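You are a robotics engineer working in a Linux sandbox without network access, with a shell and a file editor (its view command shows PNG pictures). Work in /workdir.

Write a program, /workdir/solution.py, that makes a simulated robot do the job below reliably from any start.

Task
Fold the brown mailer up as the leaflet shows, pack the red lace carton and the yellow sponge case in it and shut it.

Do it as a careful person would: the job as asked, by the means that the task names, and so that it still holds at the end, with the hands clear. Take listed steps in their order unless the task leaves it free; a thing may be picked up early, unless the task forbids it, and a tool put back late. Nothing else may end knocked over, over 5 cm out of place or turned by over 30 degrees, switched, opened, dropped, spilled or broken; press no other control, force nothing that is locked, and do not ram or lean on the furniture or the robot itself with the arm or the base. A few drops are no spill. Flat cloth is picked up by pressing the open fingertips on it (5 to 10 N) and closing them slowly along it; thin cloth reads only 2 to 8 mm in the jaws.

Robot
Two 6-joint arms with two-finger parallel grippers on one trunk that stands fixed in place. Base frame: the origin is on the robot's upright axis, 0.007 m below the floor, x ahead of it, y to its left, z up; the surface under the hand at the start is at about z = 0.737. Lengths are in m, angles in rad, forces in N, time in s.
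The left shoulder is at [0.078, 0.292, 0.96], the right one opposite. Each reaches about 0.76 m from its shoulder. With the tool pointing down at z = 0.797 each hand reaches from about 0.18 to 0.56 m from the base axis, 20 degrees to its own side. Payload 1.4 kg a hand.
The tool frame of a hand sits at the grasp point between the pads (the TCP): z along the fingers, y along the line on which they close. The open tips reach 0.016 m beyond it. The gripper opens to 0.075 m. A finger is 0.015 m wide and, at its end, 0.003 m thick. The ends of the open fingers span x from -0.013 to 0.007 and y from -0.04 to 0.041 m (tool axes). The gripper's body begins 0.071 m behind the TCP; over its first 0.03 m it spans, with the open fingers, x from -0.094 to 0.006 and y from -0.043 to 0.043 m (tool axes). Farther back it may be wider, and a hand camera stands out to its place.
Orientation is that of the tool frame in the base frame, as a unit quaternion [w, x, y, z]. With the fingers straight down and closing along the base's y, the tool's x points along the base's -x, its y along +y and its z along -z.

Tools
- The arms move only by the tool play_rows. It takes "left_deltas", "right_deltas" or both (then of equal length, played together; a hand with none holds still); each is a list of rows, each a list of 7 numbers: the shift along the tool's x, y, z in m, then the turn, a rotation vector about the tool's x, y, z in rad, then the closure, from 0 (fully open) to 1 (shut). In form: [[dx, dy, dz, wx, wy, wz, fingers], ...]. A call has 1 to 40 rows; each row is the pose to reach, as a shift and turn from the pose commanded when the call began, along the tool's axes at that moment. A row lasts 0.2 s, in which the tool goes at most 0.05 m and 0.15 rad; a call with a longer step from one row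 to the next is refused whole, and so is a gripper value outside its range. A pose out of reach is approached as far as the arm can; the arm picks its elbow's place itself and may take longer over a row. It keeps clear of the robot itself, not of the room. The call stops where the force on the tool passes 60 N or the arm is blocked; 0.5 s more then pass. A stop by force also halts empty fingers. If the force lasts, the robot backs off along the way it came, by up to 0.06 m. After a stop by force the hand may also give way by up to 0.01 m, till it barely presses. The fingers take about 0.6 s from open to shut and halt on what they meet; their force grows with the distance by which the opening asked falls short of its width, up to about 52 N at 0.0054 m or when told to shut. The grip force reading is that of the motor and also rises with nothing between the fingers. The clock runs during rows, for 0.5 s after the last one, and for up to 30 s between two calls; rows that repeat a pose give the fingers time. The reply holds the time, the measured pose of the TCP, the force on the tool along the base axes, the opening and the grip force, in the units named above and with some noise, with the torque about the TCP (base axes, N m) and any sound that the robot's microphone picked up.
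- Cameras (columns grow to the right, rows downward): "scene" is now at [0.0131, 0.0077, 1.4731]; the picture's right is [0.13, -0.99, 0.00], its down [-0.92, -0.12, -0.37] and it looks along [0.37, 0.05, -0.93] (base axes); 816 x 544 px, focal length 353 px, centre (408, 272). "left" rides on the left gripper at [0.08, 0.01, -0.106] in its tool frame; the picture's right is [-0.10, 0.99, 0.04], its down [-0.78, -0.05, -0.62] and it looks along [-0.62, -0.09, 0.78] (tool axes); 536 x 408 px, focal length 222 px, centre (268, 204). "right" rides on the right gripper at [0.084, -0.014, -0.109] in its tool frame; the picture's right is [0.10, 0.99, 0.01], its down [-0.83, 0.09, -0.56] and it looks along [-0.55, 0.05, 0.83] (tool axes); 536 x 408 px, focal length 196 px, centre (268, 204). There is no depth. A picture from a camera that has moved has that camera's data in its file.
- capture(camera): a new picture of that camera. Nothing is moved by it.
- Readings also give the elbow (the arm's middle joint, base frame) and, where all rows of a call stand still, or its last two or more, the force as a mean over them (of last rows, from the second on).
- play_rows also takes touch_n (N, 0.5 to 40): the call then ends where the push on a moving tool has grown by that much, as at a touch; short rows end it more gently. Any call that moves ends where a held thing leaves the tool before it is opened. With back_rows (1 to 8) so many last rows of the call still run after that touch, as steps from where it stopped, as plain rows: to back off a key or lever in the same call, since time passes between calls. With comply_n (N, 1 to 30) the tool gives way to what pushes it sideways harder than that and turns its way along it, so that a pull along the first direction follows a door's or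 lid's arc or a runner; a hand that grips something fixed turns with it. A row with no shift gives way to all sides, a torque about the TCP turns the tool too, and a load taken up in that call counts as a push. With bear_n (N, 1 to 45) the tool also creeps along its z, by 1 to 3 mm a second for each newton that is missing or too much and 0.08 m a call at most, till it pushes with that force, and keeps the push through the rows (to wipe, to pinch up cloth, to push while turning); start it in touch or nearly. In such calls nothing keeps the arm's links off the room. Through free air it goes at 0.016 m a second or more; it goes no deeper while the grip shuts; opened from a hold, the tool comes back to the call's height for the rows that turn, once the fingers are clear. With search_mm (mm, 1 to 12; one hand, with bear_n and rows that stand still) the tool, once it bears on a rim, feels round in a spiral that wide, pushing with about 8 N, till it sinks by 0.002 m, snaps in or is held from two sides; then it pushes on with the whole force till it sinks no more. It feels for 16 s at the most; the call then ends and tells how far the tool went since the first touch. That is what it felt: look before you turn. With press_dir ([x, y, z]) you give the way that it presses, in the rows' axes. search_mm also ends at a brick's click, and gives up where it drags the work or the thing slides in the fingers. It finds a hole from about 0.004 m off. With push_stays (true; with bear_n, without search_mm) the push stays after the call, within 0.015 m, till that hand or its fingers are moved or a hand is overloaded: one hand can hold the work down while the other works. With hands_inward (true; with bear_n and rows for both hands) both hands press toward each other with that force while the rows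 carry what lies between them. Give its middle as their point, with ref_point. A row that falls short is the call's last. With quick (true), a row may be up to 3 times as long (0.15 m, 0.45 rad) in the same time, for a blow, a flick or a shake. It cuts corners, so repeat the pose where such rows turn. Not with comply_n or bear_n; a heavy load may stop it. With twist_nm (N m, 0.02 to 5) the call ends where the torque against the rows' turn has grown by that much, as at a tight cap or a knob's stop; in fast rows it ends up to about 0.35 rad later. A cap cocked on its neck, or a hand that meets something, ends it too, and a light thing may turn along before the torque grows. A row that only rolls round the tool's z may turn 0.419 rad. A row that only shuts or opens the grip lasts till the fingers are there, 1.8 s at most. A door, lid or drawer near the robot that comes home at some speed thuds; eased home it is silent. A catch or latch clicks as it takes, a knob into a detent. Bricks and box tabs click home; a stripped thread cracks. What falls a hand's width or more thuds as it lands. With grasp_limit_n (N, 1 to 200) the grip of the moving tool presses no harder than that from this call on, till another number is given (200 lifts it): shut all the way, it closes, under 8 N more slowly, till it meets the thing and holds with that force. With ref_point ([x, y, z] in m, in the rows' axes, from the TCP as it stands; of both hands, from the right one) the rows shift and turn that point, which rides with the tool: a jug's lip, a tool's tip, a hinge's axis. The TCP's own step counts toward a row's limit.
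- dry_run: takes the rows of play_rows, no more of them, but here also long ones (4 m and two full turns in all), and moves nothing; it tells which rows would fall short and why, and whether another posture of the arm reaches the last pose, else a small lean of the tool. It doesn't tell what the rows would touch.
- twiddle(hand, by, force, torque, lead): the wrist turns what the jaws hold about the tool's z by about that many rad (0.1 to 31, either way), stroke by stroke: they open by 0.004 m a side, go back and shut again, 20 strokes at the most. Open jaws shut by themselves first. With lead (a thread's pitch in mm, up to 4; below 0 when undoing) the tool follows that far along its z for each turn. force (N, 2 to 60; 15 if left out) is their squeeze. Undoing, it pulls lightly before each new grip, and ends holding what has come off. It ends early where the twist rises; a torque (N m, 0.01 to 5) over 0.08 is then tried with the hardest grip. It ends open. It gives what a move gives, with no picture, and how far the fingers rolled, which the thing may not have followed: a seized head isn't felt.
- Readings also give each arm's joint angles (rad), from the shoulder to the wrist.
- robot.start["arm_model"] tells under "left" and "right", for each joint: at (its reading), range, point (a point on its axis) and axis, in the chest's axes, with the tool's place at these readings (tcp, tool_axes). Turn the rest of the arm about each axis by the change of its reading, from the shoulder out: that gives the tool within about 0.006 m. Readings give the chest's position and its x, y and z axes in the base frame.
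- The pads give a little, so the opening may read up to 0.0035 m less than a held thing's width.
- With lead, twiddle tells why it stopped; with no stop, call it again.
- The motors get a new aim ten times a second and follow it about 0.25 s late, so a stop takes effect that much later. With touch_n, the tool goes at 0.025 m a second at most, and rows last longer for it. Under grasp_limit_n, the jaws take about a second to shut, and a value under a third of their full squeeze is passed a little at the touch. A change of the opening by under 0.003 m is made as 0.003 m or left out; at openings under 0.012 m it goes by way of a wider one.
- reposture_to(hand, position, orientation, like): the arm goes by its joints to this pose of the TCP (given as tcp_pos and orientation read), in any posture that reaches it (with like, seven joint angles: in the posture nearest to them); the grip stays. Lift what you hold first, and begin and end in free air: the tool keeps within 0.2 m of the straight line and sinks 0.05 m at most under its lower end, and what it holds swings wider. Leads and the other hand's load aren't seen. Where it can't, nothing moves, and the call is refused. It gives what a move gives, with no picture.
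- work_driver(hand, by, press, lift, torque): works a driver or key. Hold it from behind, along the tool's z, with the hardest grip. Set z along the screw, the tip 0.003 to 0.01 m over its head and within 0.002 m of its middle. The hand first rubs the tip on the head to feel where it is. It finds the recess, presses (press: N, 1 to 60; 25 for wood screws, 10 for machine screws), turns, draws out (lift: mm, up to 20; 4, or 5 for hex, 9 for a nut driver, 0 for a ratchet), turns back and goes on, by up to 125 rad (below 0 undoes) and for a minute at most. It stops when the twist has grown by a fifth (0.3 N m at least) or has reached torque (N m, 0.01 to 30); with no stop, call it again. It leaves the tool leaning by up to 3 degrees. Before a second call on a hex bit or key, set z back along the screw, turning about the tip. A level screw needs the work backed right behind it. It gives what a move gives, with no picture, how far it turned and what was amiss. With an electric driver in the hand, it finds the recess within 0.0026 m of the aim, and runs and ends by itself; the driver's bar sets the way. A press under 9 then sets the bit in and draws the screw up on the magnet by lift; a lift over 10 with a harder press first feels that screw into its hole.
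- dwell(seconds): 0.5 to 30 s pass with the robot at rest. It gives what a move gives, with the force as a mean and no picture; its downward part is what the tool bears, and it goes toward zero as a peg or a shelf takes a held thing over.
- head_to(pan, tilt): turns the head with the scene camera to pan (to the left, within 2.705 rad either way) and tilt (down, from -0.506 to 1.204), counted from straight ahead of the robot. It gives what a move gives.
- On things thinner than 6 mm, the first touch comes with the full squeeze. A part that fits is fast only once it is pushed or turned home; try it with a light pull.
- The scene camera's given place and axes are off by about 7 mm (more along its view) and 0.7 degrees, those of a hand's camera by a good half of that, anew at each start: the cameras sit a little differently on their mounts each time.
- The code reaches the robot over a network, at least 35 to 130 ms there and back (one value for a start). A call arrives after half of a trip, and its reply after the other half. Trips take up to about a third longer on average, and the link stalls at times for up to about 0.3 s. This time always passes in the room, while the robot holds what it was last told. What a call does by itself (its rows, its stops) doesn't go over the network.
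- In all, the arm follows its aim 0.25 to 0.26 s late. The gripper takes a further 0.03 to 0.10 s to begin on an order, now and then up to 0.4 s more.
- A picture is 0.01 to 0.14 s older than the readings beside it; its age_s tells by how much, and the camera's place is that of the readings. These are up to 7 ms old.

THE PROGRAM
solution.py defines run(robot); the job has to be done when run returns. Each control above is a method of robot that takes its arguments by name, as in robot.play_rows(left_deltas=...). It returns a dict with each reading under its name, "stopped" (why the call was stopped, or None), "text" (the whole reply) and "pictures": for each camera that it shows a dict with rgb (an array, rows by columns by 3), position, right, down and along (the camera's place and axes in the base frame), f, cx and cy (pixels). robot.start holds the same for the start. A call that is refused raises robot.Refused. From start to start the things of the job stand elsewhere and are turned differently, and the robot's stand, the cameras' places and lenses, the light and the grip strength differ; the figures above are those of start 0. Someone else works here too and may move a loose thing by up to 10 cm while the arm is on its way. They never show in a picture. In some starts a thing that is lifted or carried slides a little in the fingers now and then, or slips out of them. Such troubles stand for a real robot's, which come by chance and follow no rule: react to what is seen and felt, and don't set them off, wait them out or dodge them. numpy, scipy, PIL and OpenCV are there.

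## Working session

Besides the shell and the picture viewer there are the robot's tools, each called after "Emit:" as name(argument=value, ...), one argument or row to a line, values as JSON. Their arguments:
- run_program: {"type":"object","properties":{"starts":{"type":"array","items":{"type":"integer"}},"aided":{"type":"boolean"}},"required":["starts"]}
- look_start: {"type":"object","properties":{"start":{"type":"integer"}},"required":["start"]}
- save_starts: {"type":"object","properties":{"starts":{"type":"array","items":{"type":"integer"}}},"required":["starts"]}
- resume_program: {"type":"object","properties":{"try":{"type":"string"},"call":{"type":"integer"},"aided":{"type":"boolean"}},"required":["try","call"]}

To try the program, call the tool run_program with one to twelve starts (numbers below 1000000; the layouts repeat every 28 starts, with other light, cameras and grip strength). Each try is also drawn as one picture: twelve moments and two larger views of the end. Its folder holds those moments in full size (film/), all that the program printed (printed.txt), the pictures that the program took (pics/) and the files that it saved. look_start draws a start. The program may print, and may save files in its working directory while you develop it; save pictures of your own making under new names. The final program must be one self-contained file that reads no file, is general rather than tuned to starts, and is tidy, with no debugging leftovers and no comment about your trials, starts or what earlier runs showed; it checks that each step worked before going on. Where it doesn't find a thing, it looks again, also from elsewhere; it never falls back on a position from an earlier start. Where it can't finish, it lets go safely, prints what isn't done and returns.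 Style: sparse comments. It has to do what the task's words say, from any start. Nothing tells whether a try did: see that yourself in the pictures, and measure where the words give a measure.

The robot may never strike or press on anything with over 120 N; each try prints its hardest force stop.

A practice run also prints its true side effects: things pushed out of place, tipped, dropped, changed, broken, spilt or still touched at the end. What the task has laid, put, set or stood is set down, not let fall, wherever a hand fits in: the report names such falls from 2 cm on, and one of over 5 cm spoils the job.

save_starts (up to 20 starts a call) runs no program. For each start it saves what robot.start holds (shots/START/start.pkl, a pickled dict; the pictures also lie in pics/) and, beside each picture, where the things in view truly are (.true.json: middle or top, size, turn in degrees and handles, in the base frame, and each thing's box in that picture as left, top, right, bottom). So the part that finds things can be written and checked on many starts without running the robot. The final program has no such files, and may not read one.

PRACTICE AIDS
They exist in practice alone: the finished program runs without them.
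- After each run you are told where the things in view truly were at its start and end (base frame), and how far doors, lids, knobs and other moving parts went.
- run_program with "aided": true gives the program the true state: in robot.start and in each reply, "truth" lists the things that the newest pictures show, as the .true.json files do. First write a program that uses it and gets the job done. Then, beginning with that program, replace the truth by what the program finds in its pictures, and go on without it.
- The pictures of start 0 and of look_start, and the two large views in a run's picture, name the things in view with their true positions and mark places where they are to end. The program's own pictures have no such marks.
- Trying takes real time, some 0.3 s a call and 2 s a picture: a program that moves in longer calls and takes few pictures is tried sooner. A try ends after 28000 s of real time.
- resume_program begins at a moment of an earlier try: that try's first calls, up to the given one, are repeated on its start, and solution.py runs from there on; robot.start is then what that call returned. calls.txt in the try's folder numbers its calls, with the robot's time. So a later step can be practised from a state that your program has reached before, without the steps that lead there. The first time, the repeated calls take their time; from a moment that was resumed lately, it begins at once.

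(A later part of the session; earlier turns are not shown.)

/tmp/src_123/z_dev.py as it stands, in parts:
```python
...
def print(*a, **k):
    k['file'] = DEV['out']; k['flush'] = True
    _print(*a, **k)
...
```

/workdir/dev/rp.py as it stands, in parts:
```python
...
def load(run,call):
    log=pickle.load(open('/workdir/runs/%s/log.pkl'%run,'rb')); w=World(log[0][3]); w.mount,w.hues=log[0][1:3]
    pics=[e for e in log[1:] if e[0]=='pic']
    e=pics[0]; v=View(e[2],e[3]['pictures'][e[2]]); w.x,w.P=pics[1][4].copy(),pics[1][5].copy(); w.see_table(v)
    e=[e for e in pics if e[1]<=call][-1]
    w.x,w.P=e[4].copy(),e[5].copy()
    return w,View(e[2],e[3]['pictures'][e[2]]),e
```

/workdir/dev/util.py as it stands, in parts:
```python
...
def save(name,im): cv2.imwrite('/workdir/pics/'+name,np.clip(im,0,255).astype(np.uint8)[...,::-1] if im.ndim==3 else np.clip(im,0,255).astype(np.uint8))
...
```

```bash
cd /workdir && cp solution.py /tmp/solution_124.py; wc -c runs/124_*/printed.txt; ls runs/124_start158 runs/124_start158/film; ls runs/124_start158/pics | tail -8; python3 -c "
from PIL import Image; print(Image.open('runs/124_start158/film.png').size)"
```

```text
0 runs/124_start158/printed.txt
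0 runs/124_start159/printed.txt
0 runs/124_start160/printed.txt
0 runs/124_start161/printed.txt
0 runs/124_start162/printed.txt
0 runs/124_start163/printed.txt
0 runs/124_start164/printed.txt
0 runs/124_start165/printed.txt
0 runs/124_start166/printed.txt
0 runs/124_start167/printed.txt
0 total
runs/124_start158:
calls.txt
film
film.png
pics
printed.txt
solution.py

runs/124_start158/film:
00_0s.png
01_38s.png
02_91s.png
03_150s.png
04_241s.png
05_321s.png
06_412s.png
07_450s.png
08_506s.png
09_536s.png
10_615s.png
11_633s.png
318_right.json
318_right.png
322_scene.json
322_scene.png
324_right.json
324_right.png
325_right.json
325_right.png
(1280, 1000)
```

View /workdir/runs/124_start166/film.png

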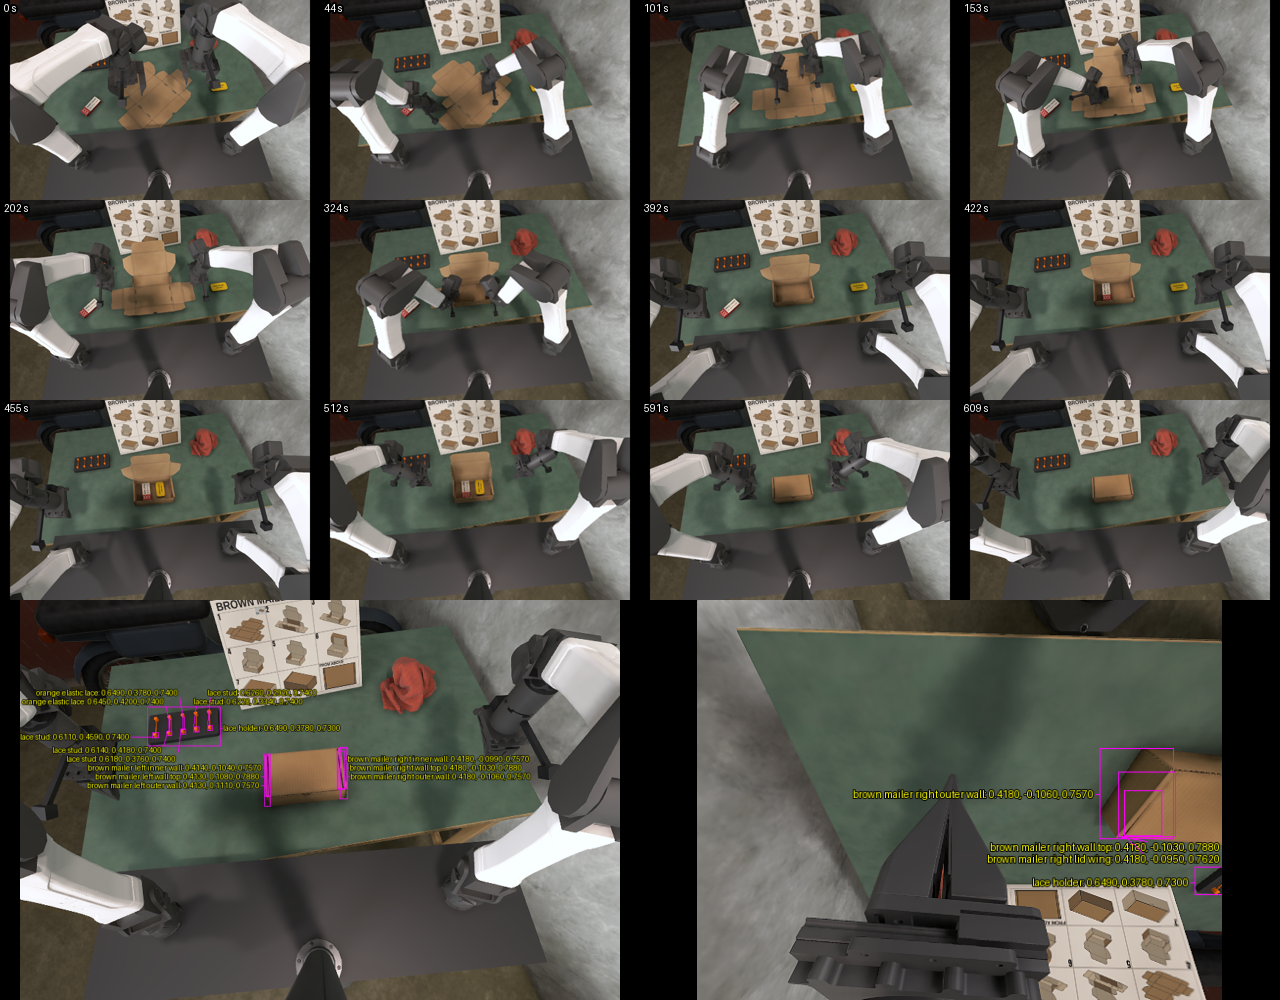

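```bash
cd /workdir && cat > dev/ends.py <<'E'
import sys,glob,json,numpy as np
from PIL import Image,ImageDraw
ds=sorted(glob.glob('runs/%s_*'%sys.argv[1])); W,H=240,190; n=(len(ds)+1)//2
out=Image.new('RGB',(W*n,H*4))
for k,d in enumerate(ds):
    sc=sorted(glob.glob(d+'/pics/*_scene.png'))
    def crop(p):
        c=json.load(open(p[:-4]+'.json')); c=c.get('camera',c) if isinstance(c.get('camera'),dict) else c
        im=Image.open(p).convert('RGB'); return im.crop((338,160,478,271)).resize((W,H),Image.LANCZOS)
    def yellow(p):
        a=np.array(crop(p).convert('HSV')).astype(int); return ((abs(a[...,0]-36)<8)&(a[...,1]>170)&(a[...,2]>70)).sum()
    best=max(sc[-30:],key=yellow)
    for r,p in enumerate((best,sc[-1])):
        im=crop(p); ImageDraw.Draw(im).text((3,3),d[-3:]+' '+p.split('/')[-1][:3],fill='white'); out.paste(im,(W*(k%n),H*(2*(k//n)+r)))
out.save('/tmp/ends_%s.png'%sys.argv[1])
E
python3 dev/ends.py 124
```

```text
(no output)
```

View /tmp/ends_124.png

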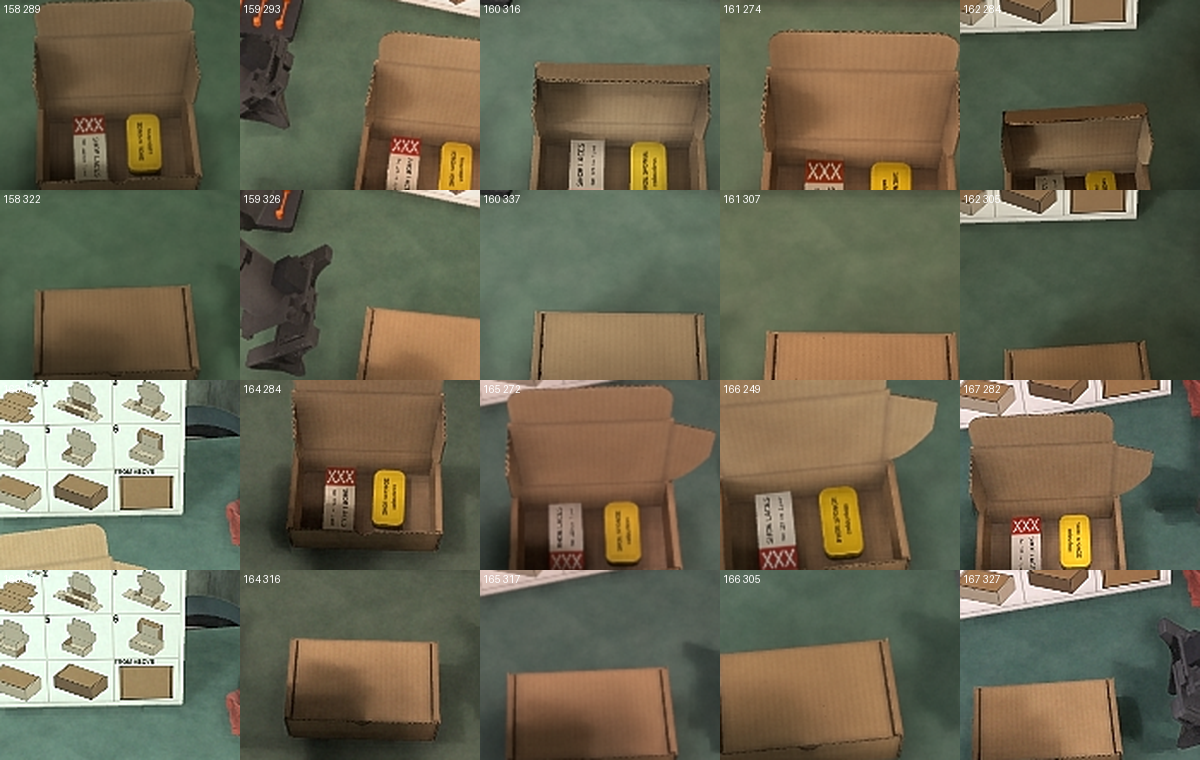

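```bash
cd /workdir && python3 -m pyflakes solution.py 2>&1 | head; grep -n "open(\|pickle\|truth\|DEV\|dev_\|print(" solution.py; awk 'length>120' solution.py | wc -l; grep -n '#' solution.py; grep -n '"""' solution.py | cut -c1-170; python3 - <<'E'
import ast,re
s=open('/workdir/solution.py').read(); t=ast.parse(s)
names=[n.name for n in ast.walk(t) if isinstance(n,(ast.FunctionDef,ast.ClassDef))]+[x.id for n in t.body if isinstance(n,ast.Assign) for tg in n.targets for x in ast.walk(tg) if isinstance(x,ast.Name)]
print('unused',[n for n in names if len(re.findall(r'\b'+n+r'\b',s))<2])
E
sed -n 1,22p solution.py
```

```text
python3.13: No module named pyflakes
1414:            print(f"Could not {name}: {trouble}.")
1415:            print("Not done:", "; ".join(left for left, *_ in steps[done:]))
3
72:# ---------------------------------------------------------------- the arms
171:# ---------------------------------------------------------------- the mailer
268:# ---------------------------------------------------------------- seeing
580:# ---------------------------------------------------------------- moving
688:# ---------------------------------------------------------------- the job
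1:"""Folds the mailer, packs the carton and the case in it and shuts it.
5:"""
64:    """T shifted and turned about its own origin, along the outer axes."""
84:    """Joint angles for a TCP pose, with the arm stretched where it is too far."""
107:    """The TCP pose, and a point on and the direction of each joint's axis."""
123:    """The TCP pose itself or, near a joint's limit, one that leans a little about the fingertips."""
136:    """Columns: what one standard deviation of each flaw of the arm does to the TCP."""
165:    """The twist by which a command has to lie beyond the fingertips for the hand to push with a force."""
181:    """name: (parent, point on the crease, crease axis, outline in the flat blank)."""
257:    """Distance along each ray from the eye through a point to the nearest panel, and that panel."""
305:    """A square grid on the XY plane of a frame, as a camera at C sees it."""
326:    """One Gaussian belief about the flaws of arms and cameras, the mailer's place and its folds."""
375:        """The camera's true pose, and its derivative (a twist about the lens) by the belief."""
389:        """Visible points of the mailer's silhouette: panel, place, pixel and outward normal."""
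409:        """How far each edge point moves across its edge in the picture, by the belief."""
421:        """Offset of the best step from card to table along each normal, and where there is one."""
436:        """Fits the belief to a picture; gives the number of edge points that then agree."""
458:        """Which pixels show card and which the table's top."""
468:        """Which pixels are not taken up by the camera's own open fingers."""
475:        """Which pixels look toward the table's top."""
485:        """Plans of the table's top: what shows of it, what the mailer covers, and all of it."""
503:        """The change of place with which the mailer best covers the card in view, and how well."""
517:        """Which set of folds best covers the card in view; earlier ones win where it is close."""
534:        """The place nearest to the wanted one to which the mailer can slide on free table."""
556:        """The item's frame, if it lies flat on the given frame's plane within reach of its origin."""
587:    """Fingers down and camera at the front, spun about Z, then pointed toward X and Y (degrees)."""
596:    """Leans a hand outward, about Y."""
601:    """A point in the XZ plane, that far behind a panel that stands at the angle."""
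606:    """Where the shut fingertips have to be to touch a face at a point."""
621:    """Moves the true fingertips along waypoints: (position, orientation, opening)."""
642:        """Both hands pass their n-th waypoints together; speed is in mm/s."""
663:        """Plays as many rows as fit in a call and gives back those that are left."""
706:    """How far a hand has to point ahead to work on its back ear."""
711:    """The waypoint with one fingertip on the tuck and the other on the lid, or that far off it."""
720:    """The slant and fingertip pose with which an arm best reaches an item, clear of the stand and the mailer."""
745:        """The hand on whose side the mailer lies."""
756:        """Waypoints are written for the right hand and may end in a force to push with."""
777:        """The waypoint that stays where it would be if the mailer lay straight."""
792:        """Finds the mailer again; folds that were worked on are as expected or like one of the others."""
834:        """Pictures of the blank from several postures tell where the hands truly are."""
855:        """Lifts a flat back ear by the friction of one pad on its edge, until its crease takes a set."""
888:        """Gives the hand's waypoint as a function of the back wall's angle and the mailer's tipping."""
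906:        """Carries the mailer by a standing ear to where both hands work best."""
927:        """Tips the floor up from the held front wall, then lowers it from the back wall."""
961:        """Gets under a pried panel and bends it over."""
1012:        """The other hand holds the mailer; it tilts it to let a finger under a flap that lies flat."""
1049:        """Ears that stand out would jam the rising wall."""
1061:        """Brings the inner wall up to the ears; the roll of the jaws lifts its tabs over the floor."""
1071:        """The palm bears on the ridge while the jaws lightly keep the tabs over their slots."""
1136:        """Lifts the item and gives the fingers' slant. They close no more than needed, since a carton is soft."""
1160:        """Carries the item along the path, as long as it stays in the fingers, and lets go."""
1230:        """The hand that reaches a waypoint with more to spare."""
1261:        """The angles of the lowered lid and its tuck, as a hand's camera sees them from the side."""
1269:        """Holds the box down by a side wall."""
1276:        """Lifts a lid that is half shut by the edge of its tuck."""
1290:        """Squeezes the tuck toward the lid, takes it down behind the front wall and lets it spring against that."""
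1372:        """Lets go and takes both hands clear."""
1383:        """Tries a step a few times; gives what went wrong, if it never worked."""
unused ['run']
"""Folds the mailer, packs the carton and the case in it and shuts it.

Lengths are in mm; poses are 4x4 matrices. The box frame has its origin on the
table under the middle of the mailer's floor, X to the right, Y toward the lid.
"""
import re

import cv2
import numpy as np
from scipy.ndimage import map_coordinates
from scipy.optimize import least_squares
from scipy.spatial.transform import Rotation

HANDS = ("left", "right")
SIDE = {"left": -1, "right": 1}
OTHER = {"left": "right", "right": "left"}
MAX_OPENING = 75.0
ITEMS = {"carton": (46, 110, 18), "case": (48, 96, 18)}


class Failed(Exception):
    pass
```

Emit:
run_program(
  starts=[280,281,282,283,284,285,286,287,288,289,290,291],
)

```text
start 280: the program ran to its end; ended at 635 s after 297 calls; force stops 0; side effects: none; picture: runs/125_start280/film.png
truly, at the start (base frame, m): brown mailer middle [0.301, 0.052, 0.739], turned -75.0 degrees; red lace carton middle [0.296, 0.432, 0.746], turned -166.0 degrees; brown mailer inside top [0.305, 0.053, 0.74], turned -75.0 degrees; yellow sponge case middle [0.34, -0.282, 0.746], turned 173.0 degrees; brown mailer left back ear middle [0.359, 0.207, 0.739], turned to 0.0 degrees (shut 90.0, open 0.0); brown mailer left lid wing middle [0.458, 0.22, 0.739], turned to 0.0 degrees (shut 90.0, open 0.0); brown mailer left outer wall middle [0.264, 0.187, 0.739], turned to 0.0 degrees (shut 90.0, open 0.0); brown mailer left wall top middle [0.255, 0.22, 0.739], turned to 0.0 degrees (shut 90.0, open 0.0); brown mailer left inner wall middle [0.246, 0.253, 0.739], turned to 0.0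 degrees (shut 90.0, open 0.0); brown mailer back wall middle [0.396, 0.078, 0.739], turned to -0.0 degrees (shut 90.0, open 0.0); brown mailer lid middle [0.488, 0.103, 0.739], turned to 0.0 degrees (shut 90.0, open 0.0); brown mailer right front ear middle [0.243, -0.104, 0.739], turned to -0.0 degrees (shut 90.0, open 0.0); brown mailer right outer wall middle [0.338, -0.083, 0.739], turned to 0.0 degrees (shut 90.0, open 0.0); brown mailer right wall top middle [0.347, -0.117, 0.739], turned to 0.0 degrees (shut 90.0, open 0.0); brown mailer front wall middle [0.207, 0.026, 0.739], turned to 0.0 degrees (shut 90.0, open 0.0); brown mailer right inner wall middle [0.356, -0.15, 0.739], turned to 0.0 degrees (shut 90.0, open 0.0)
truly, at the end (base frame, m): brown mailer left wall top middle [0.399, 0.118, 0.802], turned to 91.6 degrees (shut 90.0, open 0.0); brown mailer left outer wall middle [0.398, 0.121, 0.771], turned to 89.6 degrees (shut 90.0, open 0.0); brown mailer left inner wall middle [0.399, 0.114, 0.771], turned to 87.7 degrees (shut 90.0, open 0.0); brown mailer left lid wing middle [0.399, 0.11, 0.776], turned to 89.1 degrees (shut 90.0, open 0.0); brown mailer right wall top middle [0.418, -0.092, 0.802], turned to 90.9 degrees (shut 90.0, open 0.0); lace holder middle [0.599, 0.447, 0.744], turned -84.0 degrees; brown mailer right outer wall middle [0.419, -0.095, 0.771], turned to 89.6 degrees (shut 90.0, open 0.0); brown mailer right inner wall middle [0.418, -0.088, 0.771], turned to 88.4 degrees (shut 90.0, open 0.0); brown mailer right lid wing middle [0.417, -0.084, 0.776], turned to 89.1 degrees (shut 90.0, open 0.0); brown mailer lid middle [0.409, 0.013, 0.799], turned to 90.8 degrees (shut 90.0, open 0.0); brown mailer front wall middle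 [0.342, 0.007, 0.77], turned to 89.2 degrees (shut 90.0, open 0.0); brown mailer tuck flap middle [0.345, 0.007, 0.769], turned to 88.8 degrees (shut 90.0, open 0.0)
truly, parts that move: brown mailer left back ear turns from 90 (shut) to 0 (open) degrees: 0 at the start, 0 to 148.1 on the way, 89.6 at the end; brown mailer left lid wing turns from 90 (shut) to 0 (open) degrees: 0 at the start, 0 to 146.4 on the way, 89.1 at the end; brown mailer left outer wall turns from 90 (shut) to 0 (open) degrees: 0 at the start, 0 to 90.4 on the way, 89.6 at the end; brown mailer left wall top turns from 90 (shut) to 0 (open) degrees: 0 at the start, 0 to 99.3 on the way, 91.6 at the end; brown mailer left inner wall turns from 90 (shut) to 0 (open) degrees: 0 at the start, 0 to 110.6 on the way, 87.7 at the end; brown mailer back wall turns from 90 (shut) to 0 (open) degrees: -0 at the start, -0.2 to 91.2 on the way, 91.2 at the end; brown mailer lid turns from 90 (shut) to 0 (open) degrees: 0 at the start, -14.3 to 90.9 on the way, 90.8 at the end; brown mailer right front ear turns from 90 (shut) to 0 (open) degrees: -0 at the start, -43 to 147.9 on the way, 89.6 at the end

start 281: the program ran to its end; ended at 626 s after 285 calls; force stops 0; side effects: none; picture: runs/125_start281/film.png
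truly, at the start (base frame, m): brown mailer middle [0.351, -0.013, 0.734], turned -95.0 degrees; red lace carton middle [0.405, 0.379, 0.741], turned 86.0 degrees; brown mailer inside top [0.355, -0.013, 0.735], turned -95.0 degrees; yellow sponge case middle [0.34, -0.344, 0.741], turned -156.0 degrees; brown mailer right outer wall middle [0.339, -0.153, 0.734], turned to 0.0 degrees (shut 90.0, open 0.0); brown mailer right wall top middle [0.336, -0.187, 0.734], turned to 0.0 degrees (shut 90.0, open 0.0); brown mailer right inner wall middle [0.333, -0.222, 0.734], turned to 0.0 degrees (shut 90.0, open 0.0); brown mailer right back ear middle [0.436, -0.156, 0.734], turned to 0.0 degrees (shut 90.0, open 0.0); brown mailer right front ear middle [0.243, -0.139, 0.734], turned to -0.0 degrees (shut 90.0, open 0.0); brown mailer back wall middle [0.449, -0.021, 0.734], turned to -0.0 degrees (shut 90.0, open 0.0); brown mailer right lid wing middle [0.536, -0.15, 0.734], turned to 0.0 degrees (shut 90.0, open 0.0); brown mailer front wall middle [0.254, -0.005, 0.734], turned to 0.0 degrees (shut 90.0, open 0.0); brown mailer left front ear middle [0.266, 0.129, 0.734], turned to -0.0 degrees (shut 90.0, open 0.0); brown mailer left outer wall middle [0.363, 0.126, 0.734], turned to 0.0 degrees (shut 90.0, open 0.0); brown mailer lid middle [0.545, -0.03, 0.734], turned to 0.0 degrees (shut 90.0, open 0.0); brown mailer left wall top middle [0.366, 0.161, 0.734], turned to 0.0 degrees (shut 90.0, open 0.0)
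truly, at the end (base frame, m): brown mailer right wall top middle [0.402, -0.115, 0.797], turned to 90.1 degrees (shut 90.0, open 0.0); brown mailer left wall top middle [0.387, 0.095, 0.797], turned to 90.2 degrees (shut 90.0, open 0.0); brown mailer right outer wall middle [0.403, -0.118, 0.766], turned to 89.6 degrees (shut 90.0, open 0.0); brown mailer right inner wall middle [0.402, -0.111, 0.766], turned to 89.2 degrees (shut 90.0, open 0.0); brown mailer right lid wing middle [0.401, -0.107, 0.771], turned to 89.1 degrees (shut 90.0, open 0.0); brown mailer left outer wall middle [0.387, 0.099, 0.766], turned to 89.6 degrees (shut 90.0, open 0.0); brown mailer left inner wall middle [0.387, 0.091, 0.766], turned to 89.1 degrees (shut 90.0, open 0.0); brown mailer left lid wing middle [0.387, 0.087, 0.771], turned to 89.1 degrees (shut 90.0, open 0.0); brown mailer front wall middle [0.328, -0.015, 0.765], turned to 89.2 degrees (shut 90.0, open 0.0); brown mailer lid middle [0.395, -0.01, 0.794], turned to 90.8 degrees (shut 90.0, open 0.0); lace stud middle [0.688, 0.32, 0.749], turned -93.0 degrees; red t-shirt middle [0.704, -0.391, 0.764], its own corners (two of the hem, then the upper outer ends) [[0.624, -0.391, 0.734], [0.697, -0.386, 0.734], [0.747, -0.492, 0.733], [0.654, -0.311, 0.733]], the middle of its top edge [0.786, -0.418, 0.737], 20% lying open
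truly, parts that move: brown mailer right outer wall turns from 90 (shut) to 0 (open) degrees: 0 at the start, 0 to 90.4 on the way, 89.6 at the end; brown mailer right wall top turns from 90 (shut) to 0 (open) degrees: 0 at the start, 0 to 96.7 on the way, 90.1 at the end; brown mailer right inner wall turns from 90 (shut) to 0 (open) degrees: 0 at the start, 0 to 112.1 on the way, 89.2 at the end; brown mailer right back ear turns from 90 (shut) to 0 (open) degrees: 0 at the start, 0 to 146.7 on the way, 89.6 at the end; brown mailer right front ear turns from 90 (shut) to 0 (open) degrees: -0 at the start, -35.2 to 148.2 on the way, 89.6 at the end; brown mailer back wall turns from 90 (shut) to 0 (open) degrees: -0 at the start, -0.2 to 91.2 on the way, 91.2 at the end; brown mailer right lid wing turns from 90 (shut) to 0 (open) degrees: 0 at the start, 0 to 152.5 on the way, 89.1 at the end; brown mailer front wall turns from 90 (shut) to 0 (open) degrees: 0 at the start, 0 to 148.6 on the way, 89.2 at the end

start 282: the program ran to its end; ended at 617 s after 277 calls; force stops 0; side effects: none; picture: runs/125_start282/film.png
truly, at the start (base frame, m): brown mailer middle [0.402, -0.077, 0.732], turned -97.0 degrees; red lace carton middle [0.331, 0.293, 0.74], turned 80.0 degrees; brown mailer inside top [0.406, -0.078, 0.734], turned -97.0 degrees; yellow sponge case middle [0.4, -0.414, 0.74], turned -112.0 degrees; brown mailer left front ear middle [0.323, 0.068, 0.732], turned to -0.0 degrees (shut 90.0, open 0.0); brown mailer front wall middle [0.305, -0.065, 0.732], turned to 0.0 degrees (shut 90.0, open 0.0); brown mailer left outer wall middle [0.42, 0.061, 0.732], turned to 0.0 degrees (shut 90.0, open 0.0); brown mailer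 left wall top middle [0.424, 0.096, 0.732], turned to 0.0 degrees (shut 90.0, open 0.0); brown mailer left inner wall middle [0.428, 0.13, 0.732], turned to 0.0 degrees (shut 90.0, open 0.0); brown mailer left back ear middle [0.515, 0.044, 0.732], turned to 0.0 degrees (shut 90.0, open 0.0); brown mailer right front ear middle [0.289, -0.199, 0.732], turned to -0.0 degrees (shut 90.0, open 0.0); brown mailer right inner wall middle [0.376, -0.285, 0.732], turned to 0.0 degrees (shut 90.0, open 0.0); brown mailer back wall middle [0.499, -0.09, 0.732], turned to -0.0 degrees (shut 90.0, open 0.0); brown mailer right wall top middle [0.38, -0.251, 0.732], turned to 0.0 degrees (shut 90.0, open 0.0); brown mailer right outer wall middle [0.384, -0.216, 0.732], turned to 0.0 degrees (shut 90.0, open 0.0); brown mailer left lid wing middle [0.612, 0.018, 0.732], turned to 0.0 degrees (shut 90.0, open 0.0)
truly, at the end (base frame, m): red lace carton middle [0.403, 0.001, 0.743], turned 0.0 degrees; brown mailer right wall top middle [0.395, -0.146, 0.795], turned to 90.8 degrees (shut 90.0, open 0.0); brown mailer right outer wall middle [0.395, -0.149, 0.764], turned to 89.6 degrees (shut 90.0, open 0.0); brown mailer right inner wall middle [0.395, -0.142, 0.764], turned to 88.5 degrees (shut 90.0, open 0.0); brown mailer right lid wing middle [0.394, -0.137, 0.769], turned to 92.1 degrees (shut 90.0, open 0.0); brown mailer left wall top middle [0.393, 0.065, 0.795], turned to 89.3 degrees (shut 90.0, open 0.0); brown mailer left inner wall middle [0.393, 0.061, 0.764], turned to 90.0 degrees (shut 90.0, open 0.0); lace stud middle [0.654, 0.399, 0.747], turned -90.0 degrees; brown mailer lid middle [0.394, -0.04, 0.793], turned to 90.9 degrees (shut 90.0, open 0.0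); lace stud middle [0.654, 0.357, 0.747], turned -90.0 degrees; brown mailer front wall middle [0.327, -0.041, 0.763], turned to 89.2 degrees (shut 90.0, open 0.0); lace stud middle [0.653, 0.315, 0.747], turned -90.0 degrees; orange elastic lace middle [0.685, 0.399, 0.747]; orange elastic lace middle [0.685, 0.357, 0.747]; brown mailer back wall middle [0.46, -0.04, 0.764], turned to 91.1 degrees (shut 90.0, open 0.0); lace stud middle [0.653, 0.231, 0.747], turned -90.0 degrees
truly, parts that move: brown mailer left front ear turns from 90 (shut) to 0 (open) degrees: -0 at the start, -56.5 to 147.6 on the way, 89.6 at the end; brown mailer front wall turns from 90 (shut) to 0 (open) degrees: 0 at the start, 0 to 154.3 on the way, 89.2 at the end; brown mailer left outer wall turns from 90 (shut) to 0 (open) degrees: 0 at the start, -1.1 to 90.4 on the way, 89.6 at the end; brown mailer left wall top turns from 90 (shut) to 0 (open) degrees: 0 at the start, -0.9 to 97.8 on the way, 89.3 at the end; brown mailer left inner wall turns from 90 (shut) to 0 (open) degrees: 0 at the start, -0.8 to 110.1 on the way, 90 at the end; brown mailer left back ear turns from 90 (shut) to 0 (open) degrees: 0 at the start, 0 to 149.5 on the way, 89.6 at the end; brown mailer right front ear turns from 90 (shut) to 0 (open) degrees: -0 at the start, -56.5 to 147.9 on the way, 89.6 at the end; brown mailer right inner wall turns from 90 (shut) to 0 (open) degrees: 0 at the start, 0 to 110.3 on the way, 88.5 at the end

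start 283: the program ran to its end; ended at 603 s after 278 calls; force stops 0; side effects: none; picture: runs/125_start283/film.png
truly, at the start (base frame, m): brown mailer middle [0.34, -0.049, 0.731], turned -82.0 degrees; red lace carton middle [0.35, 0.299, 0.739], turned -67.0 degrees; brown mailer inside top [0.344, -0.049, 0.733], turned -82.0 degrees; yellow sponge case middle [0.362, -0.417, 0.739], turned -63.0 degrees; brown mailer right inner wall middle [0.37, -0.256, 0.731], turned to 0.0 degrees (shut 90.0, open 0.0); brown mailer right wall top middle [0.365, -0.222, 0.731], turned to 0.0 degrees (shut 90.0, open 0.0); brown mailer right outer wall middle [0.36, -0.188, 0.731], turned to 0.0 degrees (shut 90.0, open 0.0); brown mailer right front ear middle [0.264, -0.197, 0.731], turned to -0.0 degrees (shut 90.0, open 0.0); brown mailer right back ear middle [0.455, -0.168, 0.731], turned to 0.0 degrees (shut 90.0, open 0.0); brown mailer left front ear middle [0.224, 0.07, 0.731], turned to -0.0 degrees (shut 90.0, open 0.0); brown mailer left outer wall middle [0.319, 0.089, 0.731], turned to 0.0 degrees (shut 90.0, open 0.0); brown mailer left wall top middle [0.314, 0.124, 0.731], turned to 0.0 degrees (shut 90.0, open 0.0); brown mailer left inner wall middle [0.309, 0.158, 0.731], turned to 0.0 degrees (shut 90.0, open 0.0); brown mailer front wall middle [0.243, -0.064, 0.731], turned to 0.0 degrees (shut 90.0, open 0.0); brown mailer right lid wing middle [0.551, -0.14, 0.731], turned to 0.0 degrees (shut 90.0, open 0.0); brown mailer left back ear middle [0.416, 0.098, 0.731], turned to 0.0 degrees (shut 90.0, open 0.0)
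truly, at the end (base frame, m): red lace carton middle [0.412, 0.012, 0.742], turned 2.0 degrees; brown mailer right wall top middle [0.408, -0.134, 0.794], turned to 90.6 degrees (shut 90.0, open 0.0); brown mailer right outer wall middle [0.408, -0.137, 0.763], turned to 89.6 degrees (shut 90.0, open 0.0); brown mailer right inner wall middle [0.408, -0.13, 0.763], turned to 88.7 degrees (shut 90.0, open 0.0); brown mailer right lid wing middle [0.407, -0.126, 0.768], turned to 89.1 degrees (shut 90.0, open 0.0); brown mailer left wall top middle [0.4, 0.076, 0.794], turned to 89.3 degrees (shut 90.0, open 0.0); brown mailer left outer wall middle [0.4, 0.079, 0.763], turned to 89.6 degrees (shut 90.0, open 0.0); brown mailer left inner wall middle [0.401, 0.072, 0.763], turned to 90.0 degrees (shut 90.0, open 0.0); brown mailer left lid wing middle [0.4, 0.068, 0.768], turned to 89.1 degrees (shut 90.0, open 0.0); brown mailer front wall middle [0.337, -0.031, 0.763], turned to 89.3 degrees (shut 90.0, open 0.0); brown mailer tuck flap middle [0.34, -0.031, 0.762], turned to 88.7 degrees (shut 90.0, open 0.0); brown mailer lid middle [0.404, -0.029, 0.792], turned to 90.9 degrees (shut 90.0, open 0.0); lace stud middle [0.661, 0.367, 0.747], turned -92.0 degrees; lace stud middle [0.659, 0.283, 0.747], turned -92.0 degrees; lace stud middle [0.658, 0.241, 0.747], turned -92.0 degrees; red t-shirt middle [0.697, -0.469, 0.762], its own corners (two of the hem, then the upper outer ends) [[0.618, -0.472, 0.731], [0.69, -0.465, 0.731], [0.744, -0.569, 0.731], [0.645, -0.391, 0.731]], the middle of its top edge [0.78, -0.494, 0.735], 20% lying open
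truly, parts that move: brown mailer right inner wall turns from 90 (shut) to 0 (open) degrees: 0 at the start, 0 to 111.3 on the way, 88.7 at the end; brown mailer right wall top turns from 90 (shut) to 0 (open) degrees: 0 at the start, 0 to 98.7 on the way, 90.6 at the end; brown mailer right outer wall turns from 90 (shut) to 0 (open) degrees: 0 at the start, 0 to 90.2 on the way, 89.6 at the end; brown mailer right front ear turns from 90 (shut) to 0 (open) degrees: -0 at the start, -29.5 to 148.6 on the way, 89.6 at the end; brown mailer right back ear turns from 90 (shut) to 0 (open) degrees: 0 at the start, 0 to 149.5 on the way, 89.6 at the end; brown mailer left front ear turns from 90 (shut) to 0 (open) degrees: -0 at the start, -29.5 to 148.3 on the way, 89.6 at the end; brown mailer left outer wall turns from 90 (shut) to 0 (open) degrees: 0 at the start, -0.2 to 90.4 on the way, 89.6 at the end; brown mailer left wall top turns from 90 (shut) to 0 (open) degrees: 0 at the start, 0 to 99 on the way, 89.3 at the end

start 284: the program ran to its end; ended at 677 s after 305 calls; force stops 0; side effects: none; picture: runs/125_start284/film.png
truly, at the start (base frame, m): brown mailer middle [0.458, -0.063, 0.737], turned -123.0 degrees; red lace carton middle [0.506, 0.242, 0.744], turned 134.0 degrees; brown mailer inside top [0.461, -0.065, 0.738], turned -123.0 degrees; yellow sponge case middle [0.483, -0.385, 0.744], turned 100.0 degrees; brown mailer right inner wall middle [0.344, -0.239, 0.737], turned to 0.0 degrees (shut 90.0, open 0.0); brown mailer right wall top middle [0.362, -0.21, 0.737], turned to 0.0 degrees (shut 90.0, open 0.0); brown mailer left front ear middle [0.45, 0.103, 0.737], turned to -0.0 degrees (shut 90.0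, open 0.0); brown mailer right back ear middle [0.465, -0.229, 0.737], turned to 0.0 degrees (shut 90.0, open 0.0)
truly, at the end (base frame, m): red lace carton middle [0.447, -0.051, 0.747], turned 174.0 degrees; brown mailer right wall top middle [0.423, -0.194, 0.8], turned to 91.0 degrees (shut 90.0, open 0.0); brown mailer right front ear middle [0.386, -0.19, 0.768], turned to 89.6 degrees (shut 90.0, open 0.0); brown mailer right outer wall middle [0.423, -0.197, 0.769], turned to 89.6 degrees (shut 90.0, open 0.0); brown mailer right lid wing middle [0.424, -0.186, 0.774], turned to 89.1 degrees (shut 90.0, open 0.0); brown mailer right inner wall middle [0.424, -0.19, 0.769], turned to 88.3 degrees (shut 90.0, open 0.0); brown mailer lid middle [0.434, -0.089, 0.798], turned to 90.8 degrees (shut 90.0, open 0.0); brown mailer front wall middle [0.367, -0.083, 0.768], turned to 89.2 degrees (shut 90.0, open 0.0); brown mailer tuck flap middle [0.37, -0.083, 0.767], turned to 88.8 degrees (shut 90.0, open 0.0); brown mailer back wall middle [0.499, -0.096, 0.769], turned to 91.2 degrees (shut 90.0, open 0.0); brown mailer left wall top middle [0.445, 0.015, 0.8], turned to 94.4 degrees (shut 90.0, open 0.0); brown mailer left outer wall middle [0.445, 0.019, 0.769], turned to 89.6 degrees (shut 90.0, open 0.0); brown mailer left inner wall middle [0.444, 0.011, 0.768], turned to 85.0 degrees (shut 90.0, open 0.0); brown mailer left lid wing middle [0.443, 0.007, 0.774], turned to 91.0 degrees (shut 90.0, open 0.0)
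truly, parts that move: brown mailer right inner wall turns from 90 (shut) to 0 (open) degrees: 0 at the start, -0.1 to 101.6 on the way, 88.3 at the end; brown mailer right wall top turns from 90 (shut) to 0 (open) degrees: 0 at the start, -0.1 to 99.2 on the way, 91 at the end; brown mailer left front ear turns from 90 (shut) to 0 (open) degrees: -0 at the start, -46 to 148.2 on the way, 89.6 at the end; brown mailer right back ear turns from 90 (shut) to 0 (open) degrees: 0 at the start, 0 to 142.6 on the way, 89.6 at the end; brown mailer right outer wall turns from 90 (shut) to 0 (open) degrees: 0 at the start, 0 to 90.4 on the way, 89.6 at the end; brown mailer right front ear turns from 90 (shut) to 0 (open) degrees: -0 at the start, -46 to 149.4 on the way, 89.6 at the end; brown mailer right lid wing turns from 90 (shut) to 0 (open) degrees: 0 at the start, 0 to 149.9 on the way, 89.1 at the end; brown mailer back wall turns from 90 (shut) to 0 (open) degrees: -0 at the start, -0.1 to 91.2 on the way, 91.2 at the end

start 285: the program ran to its end; ended at 1493 s after 922 calls; force stops 0; side effects: lace carton broken; picture: runs/125_start285/film.png
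truly, at the start (base frame, m): brown mailer middle [0.338, -0.094, 0.727], turned -143.0 degrees; red lace carton middle [0.392, 0.267, 0.734], turned 66.0 degrees; brown mailer inside top [0.34, -0.097, 0.728], turned -143.0 degrees; yellow sponge case middle [0.331, -0.421, 0.734], turned 40.0 degrees; brown mailer left front ear middle [0.387, 0.065, 0.727], turned to -0.0 degrees (shut 90.0, open 0.0); brown mailer front wall middle [0.279, -0.016, 0.727], turned to 0.0 degrees (shut 90.0, open 0.0); brown mailer left outer wall middle [0.449, -0.009, 0.727], turned to 0.0 degrees (shut 90.0, open 0.0); brown mailer left wall top middle [0.477, 0.012, 0.727], turned to 0.0 degrees (shut 90.0, open 0.0); brown mailer right back ear middle [0.288, -0.252, 0.727], turned to 0.0 degrees (shut 90.0, open 0.0); brown mailer left inner wall middle [0.504, 0.032, 0.727], turned to 0.0 degrees (shut 90.0, open 0.0); brown mailer right lid wing middle [0.36, -0.323, 0.727], turned to 0.0 degrees (shut 90.0, open 0.0); brown mailer right outer wall middle [0.226, -0.178, 0.727], turned to 0.0 degrees (shut 90.0, open 0.0); brown mailer right wall top middle [0.198, -0.199, 0.727], turned to 0.0 degrees (shut 90.0, open 0.0); brown mailer right front ear middle [0.172, -0.098, 0.727], turned to -0.0 degrees (shut 90.0, open 0.0); brown mailer back wall middle [0.397, -0.172, 0.727], turned to -0.0 degrees (shut 90.0, open 0.0); brown mailer right inner wall middle [0.171, -0.22, 0.727], turned to 0.0 degrees (shut 90.0, open 0.0)
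truly, at the end (base frame, m): brown mailer middle [0.384, -0.063, 0.727], turned -92.0 degrees; red lace carton middle [0.405, 0.261, 0.734], turned 65.0 degrees; brown mailer inside top [0.388, -0.063, 0.728], turned -92.0 degrees; yellow sponge case middle [0.331, -0.421, 0.734], turned 40.0 degrees; brown mailer right lid wing middle [0.449, -0.186, 0.857], turned to 0.0 degrees (shut 90.0, open 0.0); brown mailer right wall top middle [0.38, -0.168, 0.79], turned to 91.2 degrees (shut 90.0, open 0.0); brown mailer right outer wall middle [0.38, -0.171, 0.759], turned to 89.6 degrees (shut 90.0, open 0.0); brown mailer right inner wall middle [0.381, -0.164, 0.759], turned to 88.2 degrees (shut 90.0, open 0.0); brown mailer tuck flap middle [0.455, -0.065, 0.948], turned to -0.0 degrees (shut 90.0, open 0.0); brown mailer lid middle [0.453, -0.065, 0.855], turned to -0.2 degrees (shut 90.0, open 0.0); brown mailer left lid wing middle [0.457, 0.055, 0.857], turned to 0.4 degrees (shut 90.0, open 0.0); brown mailer front wall middle [0.317, -0.06, 0.758], turned to 89.1 degrees (shut 90.0, open 0.0); brown mailer left wall top middle [0.388, 0.042, 0.79], turned to 91.2 degrees (shut 90.0, open 0.0); red t-shirt middle [0.629, -0.494, 0.757], its own corners (two of the hem, then the upper outer ends) [[0.55, -0.491, 0.727], [0.623, -0.489, 0.727], [0.669, -0.596, 0.727], [0.582, -0.412, 0.727]], the middle of its top edge [0.711, -0.524, 0.73], 20% lying open; lace stud middle [0.646, 0.343, 0.742], turned -95.0 degrees; brown mailer left inner wall middle [0.388, 0.038, 0.759], turned to 88.1 degrees (shut 90.0, open 0.0)
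truly, parts that move: brown mailer left front ear turns from 90 (shut) to 0 (open) degrees: -0 at the start, -27.9 to 148.5 on the way, 89.6 at the end; brown mailer front wall turns from 90 (shut) to 0 (open) degrees: 0 at the start, 0 to 146.6 on the way, 89.1 at the end; brown mailer left outer wall turns from 90 (shut) to 0 (open) degrees: 0 at the start, -0.1 to 90.4 on the way, 89.6 at the end; brown mailer left wall top turns from 90 (shut) to 0 (open) degrees: 0 at the start, 0 to 99.1 on the way, 91.2 at the end; brown mailer right back ear turns from 90 (shut) to 0 (open) degrees: 0 at the start, 0 to 149 on the way, 89.6 at the end; brown mailer left inner wall turns from 90 (shut) to 0 (open) degrees: 0 at the start, 0 to 110.9 on the way, 88.1 at the end; brown mailer right lid wing turns from 90 (shut) to 0 (open) degrees: 0 at the start, 0 to 0 on the way, 0 at the end; brown mailer right outer wall turns from 90 (shut) to 0 (open) degrees: 0 at the start, 0 to 90.4 on the way, 89.6 at the end
Could not pack the carton: the carton could not be put in.
Not done: pack the carton; pack the case; fold the left wing; fold the right wing; bend the tuck; shut the lid

start 286: the program ran to its end; ended at 677 s after 316 calls; force stops 0; side effects: none; picture: runs/125_start286/film.png
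truly, at the start (base frame, m): brown mailer middle [0.342, 0.086, 0.727], turned -87.0 degrees; red lace carton middle [0.283, 0.425, 0.735], turned -29.0 degrees; brown mailer inside top [0.346, 0.087, 0.729], turned -87.0 degrees; yellow sponge case middle [0.356, -0.25, 0.735], turned -2.0 degrees; brown mailer left outer wall middle [0.334, 0.226, 0.727], turned to 0.0 degrees (shut 90.0, open 0.0); brown mailer left wall top middle [0.331, 0.261, 0.727], turned to 0.0 degrees (shut 90.0, open 0.0); brown mailer left inner wall middle [0.329, 0.295, 0.727], turned to 0.0 degrees (shut 90.0, open 0.0); brown mailer right front ear middle [0.253, -0.054, 0.727], turned to -0.0 degrees (shut 90.0, open 0.0); brown mailer left front ear middle [0.237, 0.215, 0.727], turned to -0.0 degrees (shut 90.0, open 0.0); brown mailer left back ear middle [0.43, 0.227, 0.727], turned to 0.0 degrees (shut 90.0, open 0.0); brown mailer right outer wall middle [0.35, -0.053, 0.727], turned to 0.0 degrees (shut 90.0, open 0.0); brown mailer right wall top middle [0.352, -0.088, 0.727], turned to 0.0 degrees (shut 90.0, open 0.0); brown mailer front wall middle [0.244, 0.08, 0.727], turned to 0.0 degrees (shut 90.0, open 0.0); brown mailer right inner wall middle [0.354, -0.122, 0.727], turned to 0.0 degrees (shut 90.0, open 0.0); brown mailer back wall middle [0.44, 0.092, 0.727], turned to -0.0 degrees (shut 90.0, open 0.0); brown mailer right back ear middle [0.447, -0.042, 0.727], turned to 0.0 degrees (shut 90.0, open 0.0)
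truly, at the end (base frame, m): brown mailer left wall top middle [0.417, 0.15, 0.79], turned to 90.3 degrees (shut 90.0, open 0.0); brown mailer left outer wall middle [0.417, 0.153, 0.759], turned to 89.6 degrees (shut 90.0, open 0.0); brown mailer left inner wall middle [0.417, 0.146, 0.759], turned to 89.0 degrees (shut 90.0, open 0.0); brown mailer left lid wing middle [0.416, 0.142, 0.764], turned to 89.1 degrees (shut 90.0, open 0.0); brown mailer right wall top middle [0.418, -0.06, 0.79], turned to 89.3 degrees (shut 90.0, open 0.0); lace holder middle [0.626, 0.486, 0.733], turned -86.0 degrees; brown mailer right outer wall middle [0.418, -0.064, 0.759], turned to 89.6 degrees (shut 90.0, open 0.0); brown mailer lid middle [0.418, 0.045, 0.788], turned to 90.8 degrees (shut 90.0, open 0.0); brown mailer front wall middle [0.35, 0.044, 0.758], turned to 89.2 degrees (shut 90.0, open 0.0); brown mailer tuck flap middle [0.353, 0.044, 0.757], turned to 88.8 degrees (shut 90.0, open 0.0); brown mailer right inner wall middle [0.418, -0.057, 0.759], turned to 90.0 degrees (shut 90.0, open 0.0); brown mailer back wall middle [0.483, 0.045, 0.759], turned to 91.2 degrees (shut 90.0, open 0.0)
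truly, parts that move: brown mailer left outer wall turns from 90 (shut) to 0 (open) degrees: 0 at the start, 0 to 90.4 on the way, 89.6 at the end; brown mailer left wall top turns from 90 (shut) to 0 (open) degrees: 0 at the start, 0 to 99.3 on the way, 90.3 at the end; brown mailer left inner wall turns from 90 (shut) to 0 (open) degrees: 0 at the start, 0 to 110.8 on the way, 89 at the end; brown mailer right front ear turns from 90 (shut) to 0 (open) degrees: -0 at the start, -50.8 to 149 on the way, 89.6 at the end; brown mailer left front ear turns from 90 (shut) to 0 (open) degrees: -0 at the start, -50.8 to 150.5 on the way, 89.6 at the end; brown mailer left back ear turns from 90 (shut) to 0 (open) degrees: 0 at the start, 0 to 145.1 on the way, 89.6 at the end; brown mailer right outer wall turns from 90 (shut) to 0 (open) degrees: 0 at the start, -0.2 to 90.4 on the way, 89.6 at the end; brown mailer right wall top turns from 90 (shut) to 0 (open) degrees: 0 at the start, 0 to 98.4 on the way, 89.3 at the end

start 287: the program ran to its end; ended at 639 s after 288 calls; force stops 0; side effects: none; picture: runs/125_start287/film.png
truly, at the start (base frame, m): brown mailer middle [0.429, -0.084, 0.738], turned -71.0 degrees; red lace carton middle [0.473, 0.277, 0.745], turned 106.0 degrees; brown mailer inside top [0.432, -0.083, 0.739], turned -71.0 degrees; yellow sponge case middle [0.464, -0.451, 0.745], turned 84.0 degrees; brown mailer left inner wall middle [0.362, 0.114, 0.738], turned to 0.0 degrees (shut 90.0, open 0.0); brown mailer left wall top middle [0.373, 0.081, 0.738], turned to 0.0 degrees (shut 90.0, open 0.0); brown mailer front wall middle [0.336, -0.116, 0.738], turned to 0.0 degrees (shut 90.0, open 0.0); brown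 mailer right front ear middle [0.38, -0.243, 0.738], turned to -0.0 degrees (shut 90.0, open 0.0); brown mailer left outer wall middle [0.384, 0.048, 0.738], turned to 0.0 degrees (shut 90.0, open 0.0); brown mailer left front ear middle [0.294, 0.013, 0.738], turned to -0.0 degrees (shut 90.0, open 0.0); brown mailer right outer wall middle [0.473, -0.217, 0.738], turned to 0.0 degrees (shut 90.0, open 0.0); brown mailer right wall top middle [0.484, -0.25, 0.738], turned to 0.0 degrees (shut 90.0, open 0.0); brown mailer left back ear middle [0.477, 0.074, 0.738], turned to 0.0 degrees (shut 90.0, open 0.0); brown mailer right inner wall middle [0.495, -0.283, 0.738], turned to 0.0 degrees (shut 90.0, open 0.0); brown mailer right back ear middle [0.563, -0.182, 0.738], turned to 0.0 degrees (shut 90.0, open 0.0); brown mailer back wall middle [0.522, -0.053, 0.738], turned to -0.0 degrees (shut 90.0, open 0.0)
truly, at the end (base frame, m): red lace carton middle [0.407, -0.014, 0.748], turned 180.0 degrees; brown mailer right wall top middle [0.397, -0.158, 0.801], turned to 90.1 degrees (shut 90.0, open 0.0); brown mailer right outer wall middle [0.397, -0.161, 0.77], turned to 89.6 degrees (shut 90.0, open 0.0); brown mailer right inner wall middle [0.397, -0.154, 0.77], turned to 89.2 degrees (shut 90.0, open 0.0); brown mailer right lid wing middle [0.397, -0.15, 0.775], turned to 89.1 degrees (shut 90.0, open 0.0); brown mailer front wall middle [0.331, -0.052, 0.769], turned to 89.3 degrees (shut 90.0, open 0.0); brown mailer lid middle [0.398, -0.053, 0.798], turned to 91.4 degrees (shut 90.0, open 0.0); brown mailer left wall top middle [0.398, 0.052, 0.801], turned to 94.9 degrees (shut 90.0, open 0.0); brown mailer left outer wall middle [0.398, 0.056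, 0.77], turned to 89.6 degrees (shut 90.0, open 0.0); brown mailer left inner wall middle [0.398, 0.049, 0.769], turned to 85.4 degrees (shut 90.0, open 0.0); brown mailer left lid wing middle [0.398, 0.044, 0.775], turned to 90.5 degrees (shut 90.0, open 0.0); brown mailer back wall middle [0.464, -0.053, 0.769], turned to 90.7 degrees (shut 90.0, open 0.0)
truly, parts that move: brown mailer left inner wall turns from 90 (shut) to 0 (open) degrees: 0 at the start, 0 to 110.3 on the way, 85.4 at the end; brown mailer left wall top turns from 90 (shut) to 0 (open) degrees: 0 at the start, 0 to 99.2 on the way, 94.9 at the end; brown mailer front wall turns from 90 (shut) to 0 (open) degrees: 0 at the start, 0 to 149.9 on the way, 89.3 at the end; brown mailer right front ear turns from 90 (shut) to 0 (open) degrees: -0 at the start, -40.8 to 148.9 on the way, 89.6 at the end; brown mailer left outer wall turns from 90 (shut) to 0 (open) degrees: 0 at the start, 0 to 90.4 on the way, 89.6 at the end; brown mailer left front ear turns from 90 (shut) to 0 (open) degrees: -0 at the start, -40.8 to 146.9 on the way, 89.6 at the end; brown mailer right outer wall turns from 90 (shut) to 0 (open) degrees: 0 at the start, 0 to 90.4 on the way, 89.6 at the end; brown mailer right wall top turns from 90 (shut) to 0 (open) degrees: 0 at the start, 0 to 99.4 on the way, 90.1 at the end

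start 288: the program ran to its end; ended at 684 s after 325 calls; force stops 0; side effects: none; picture: runs/125_start288/film.png
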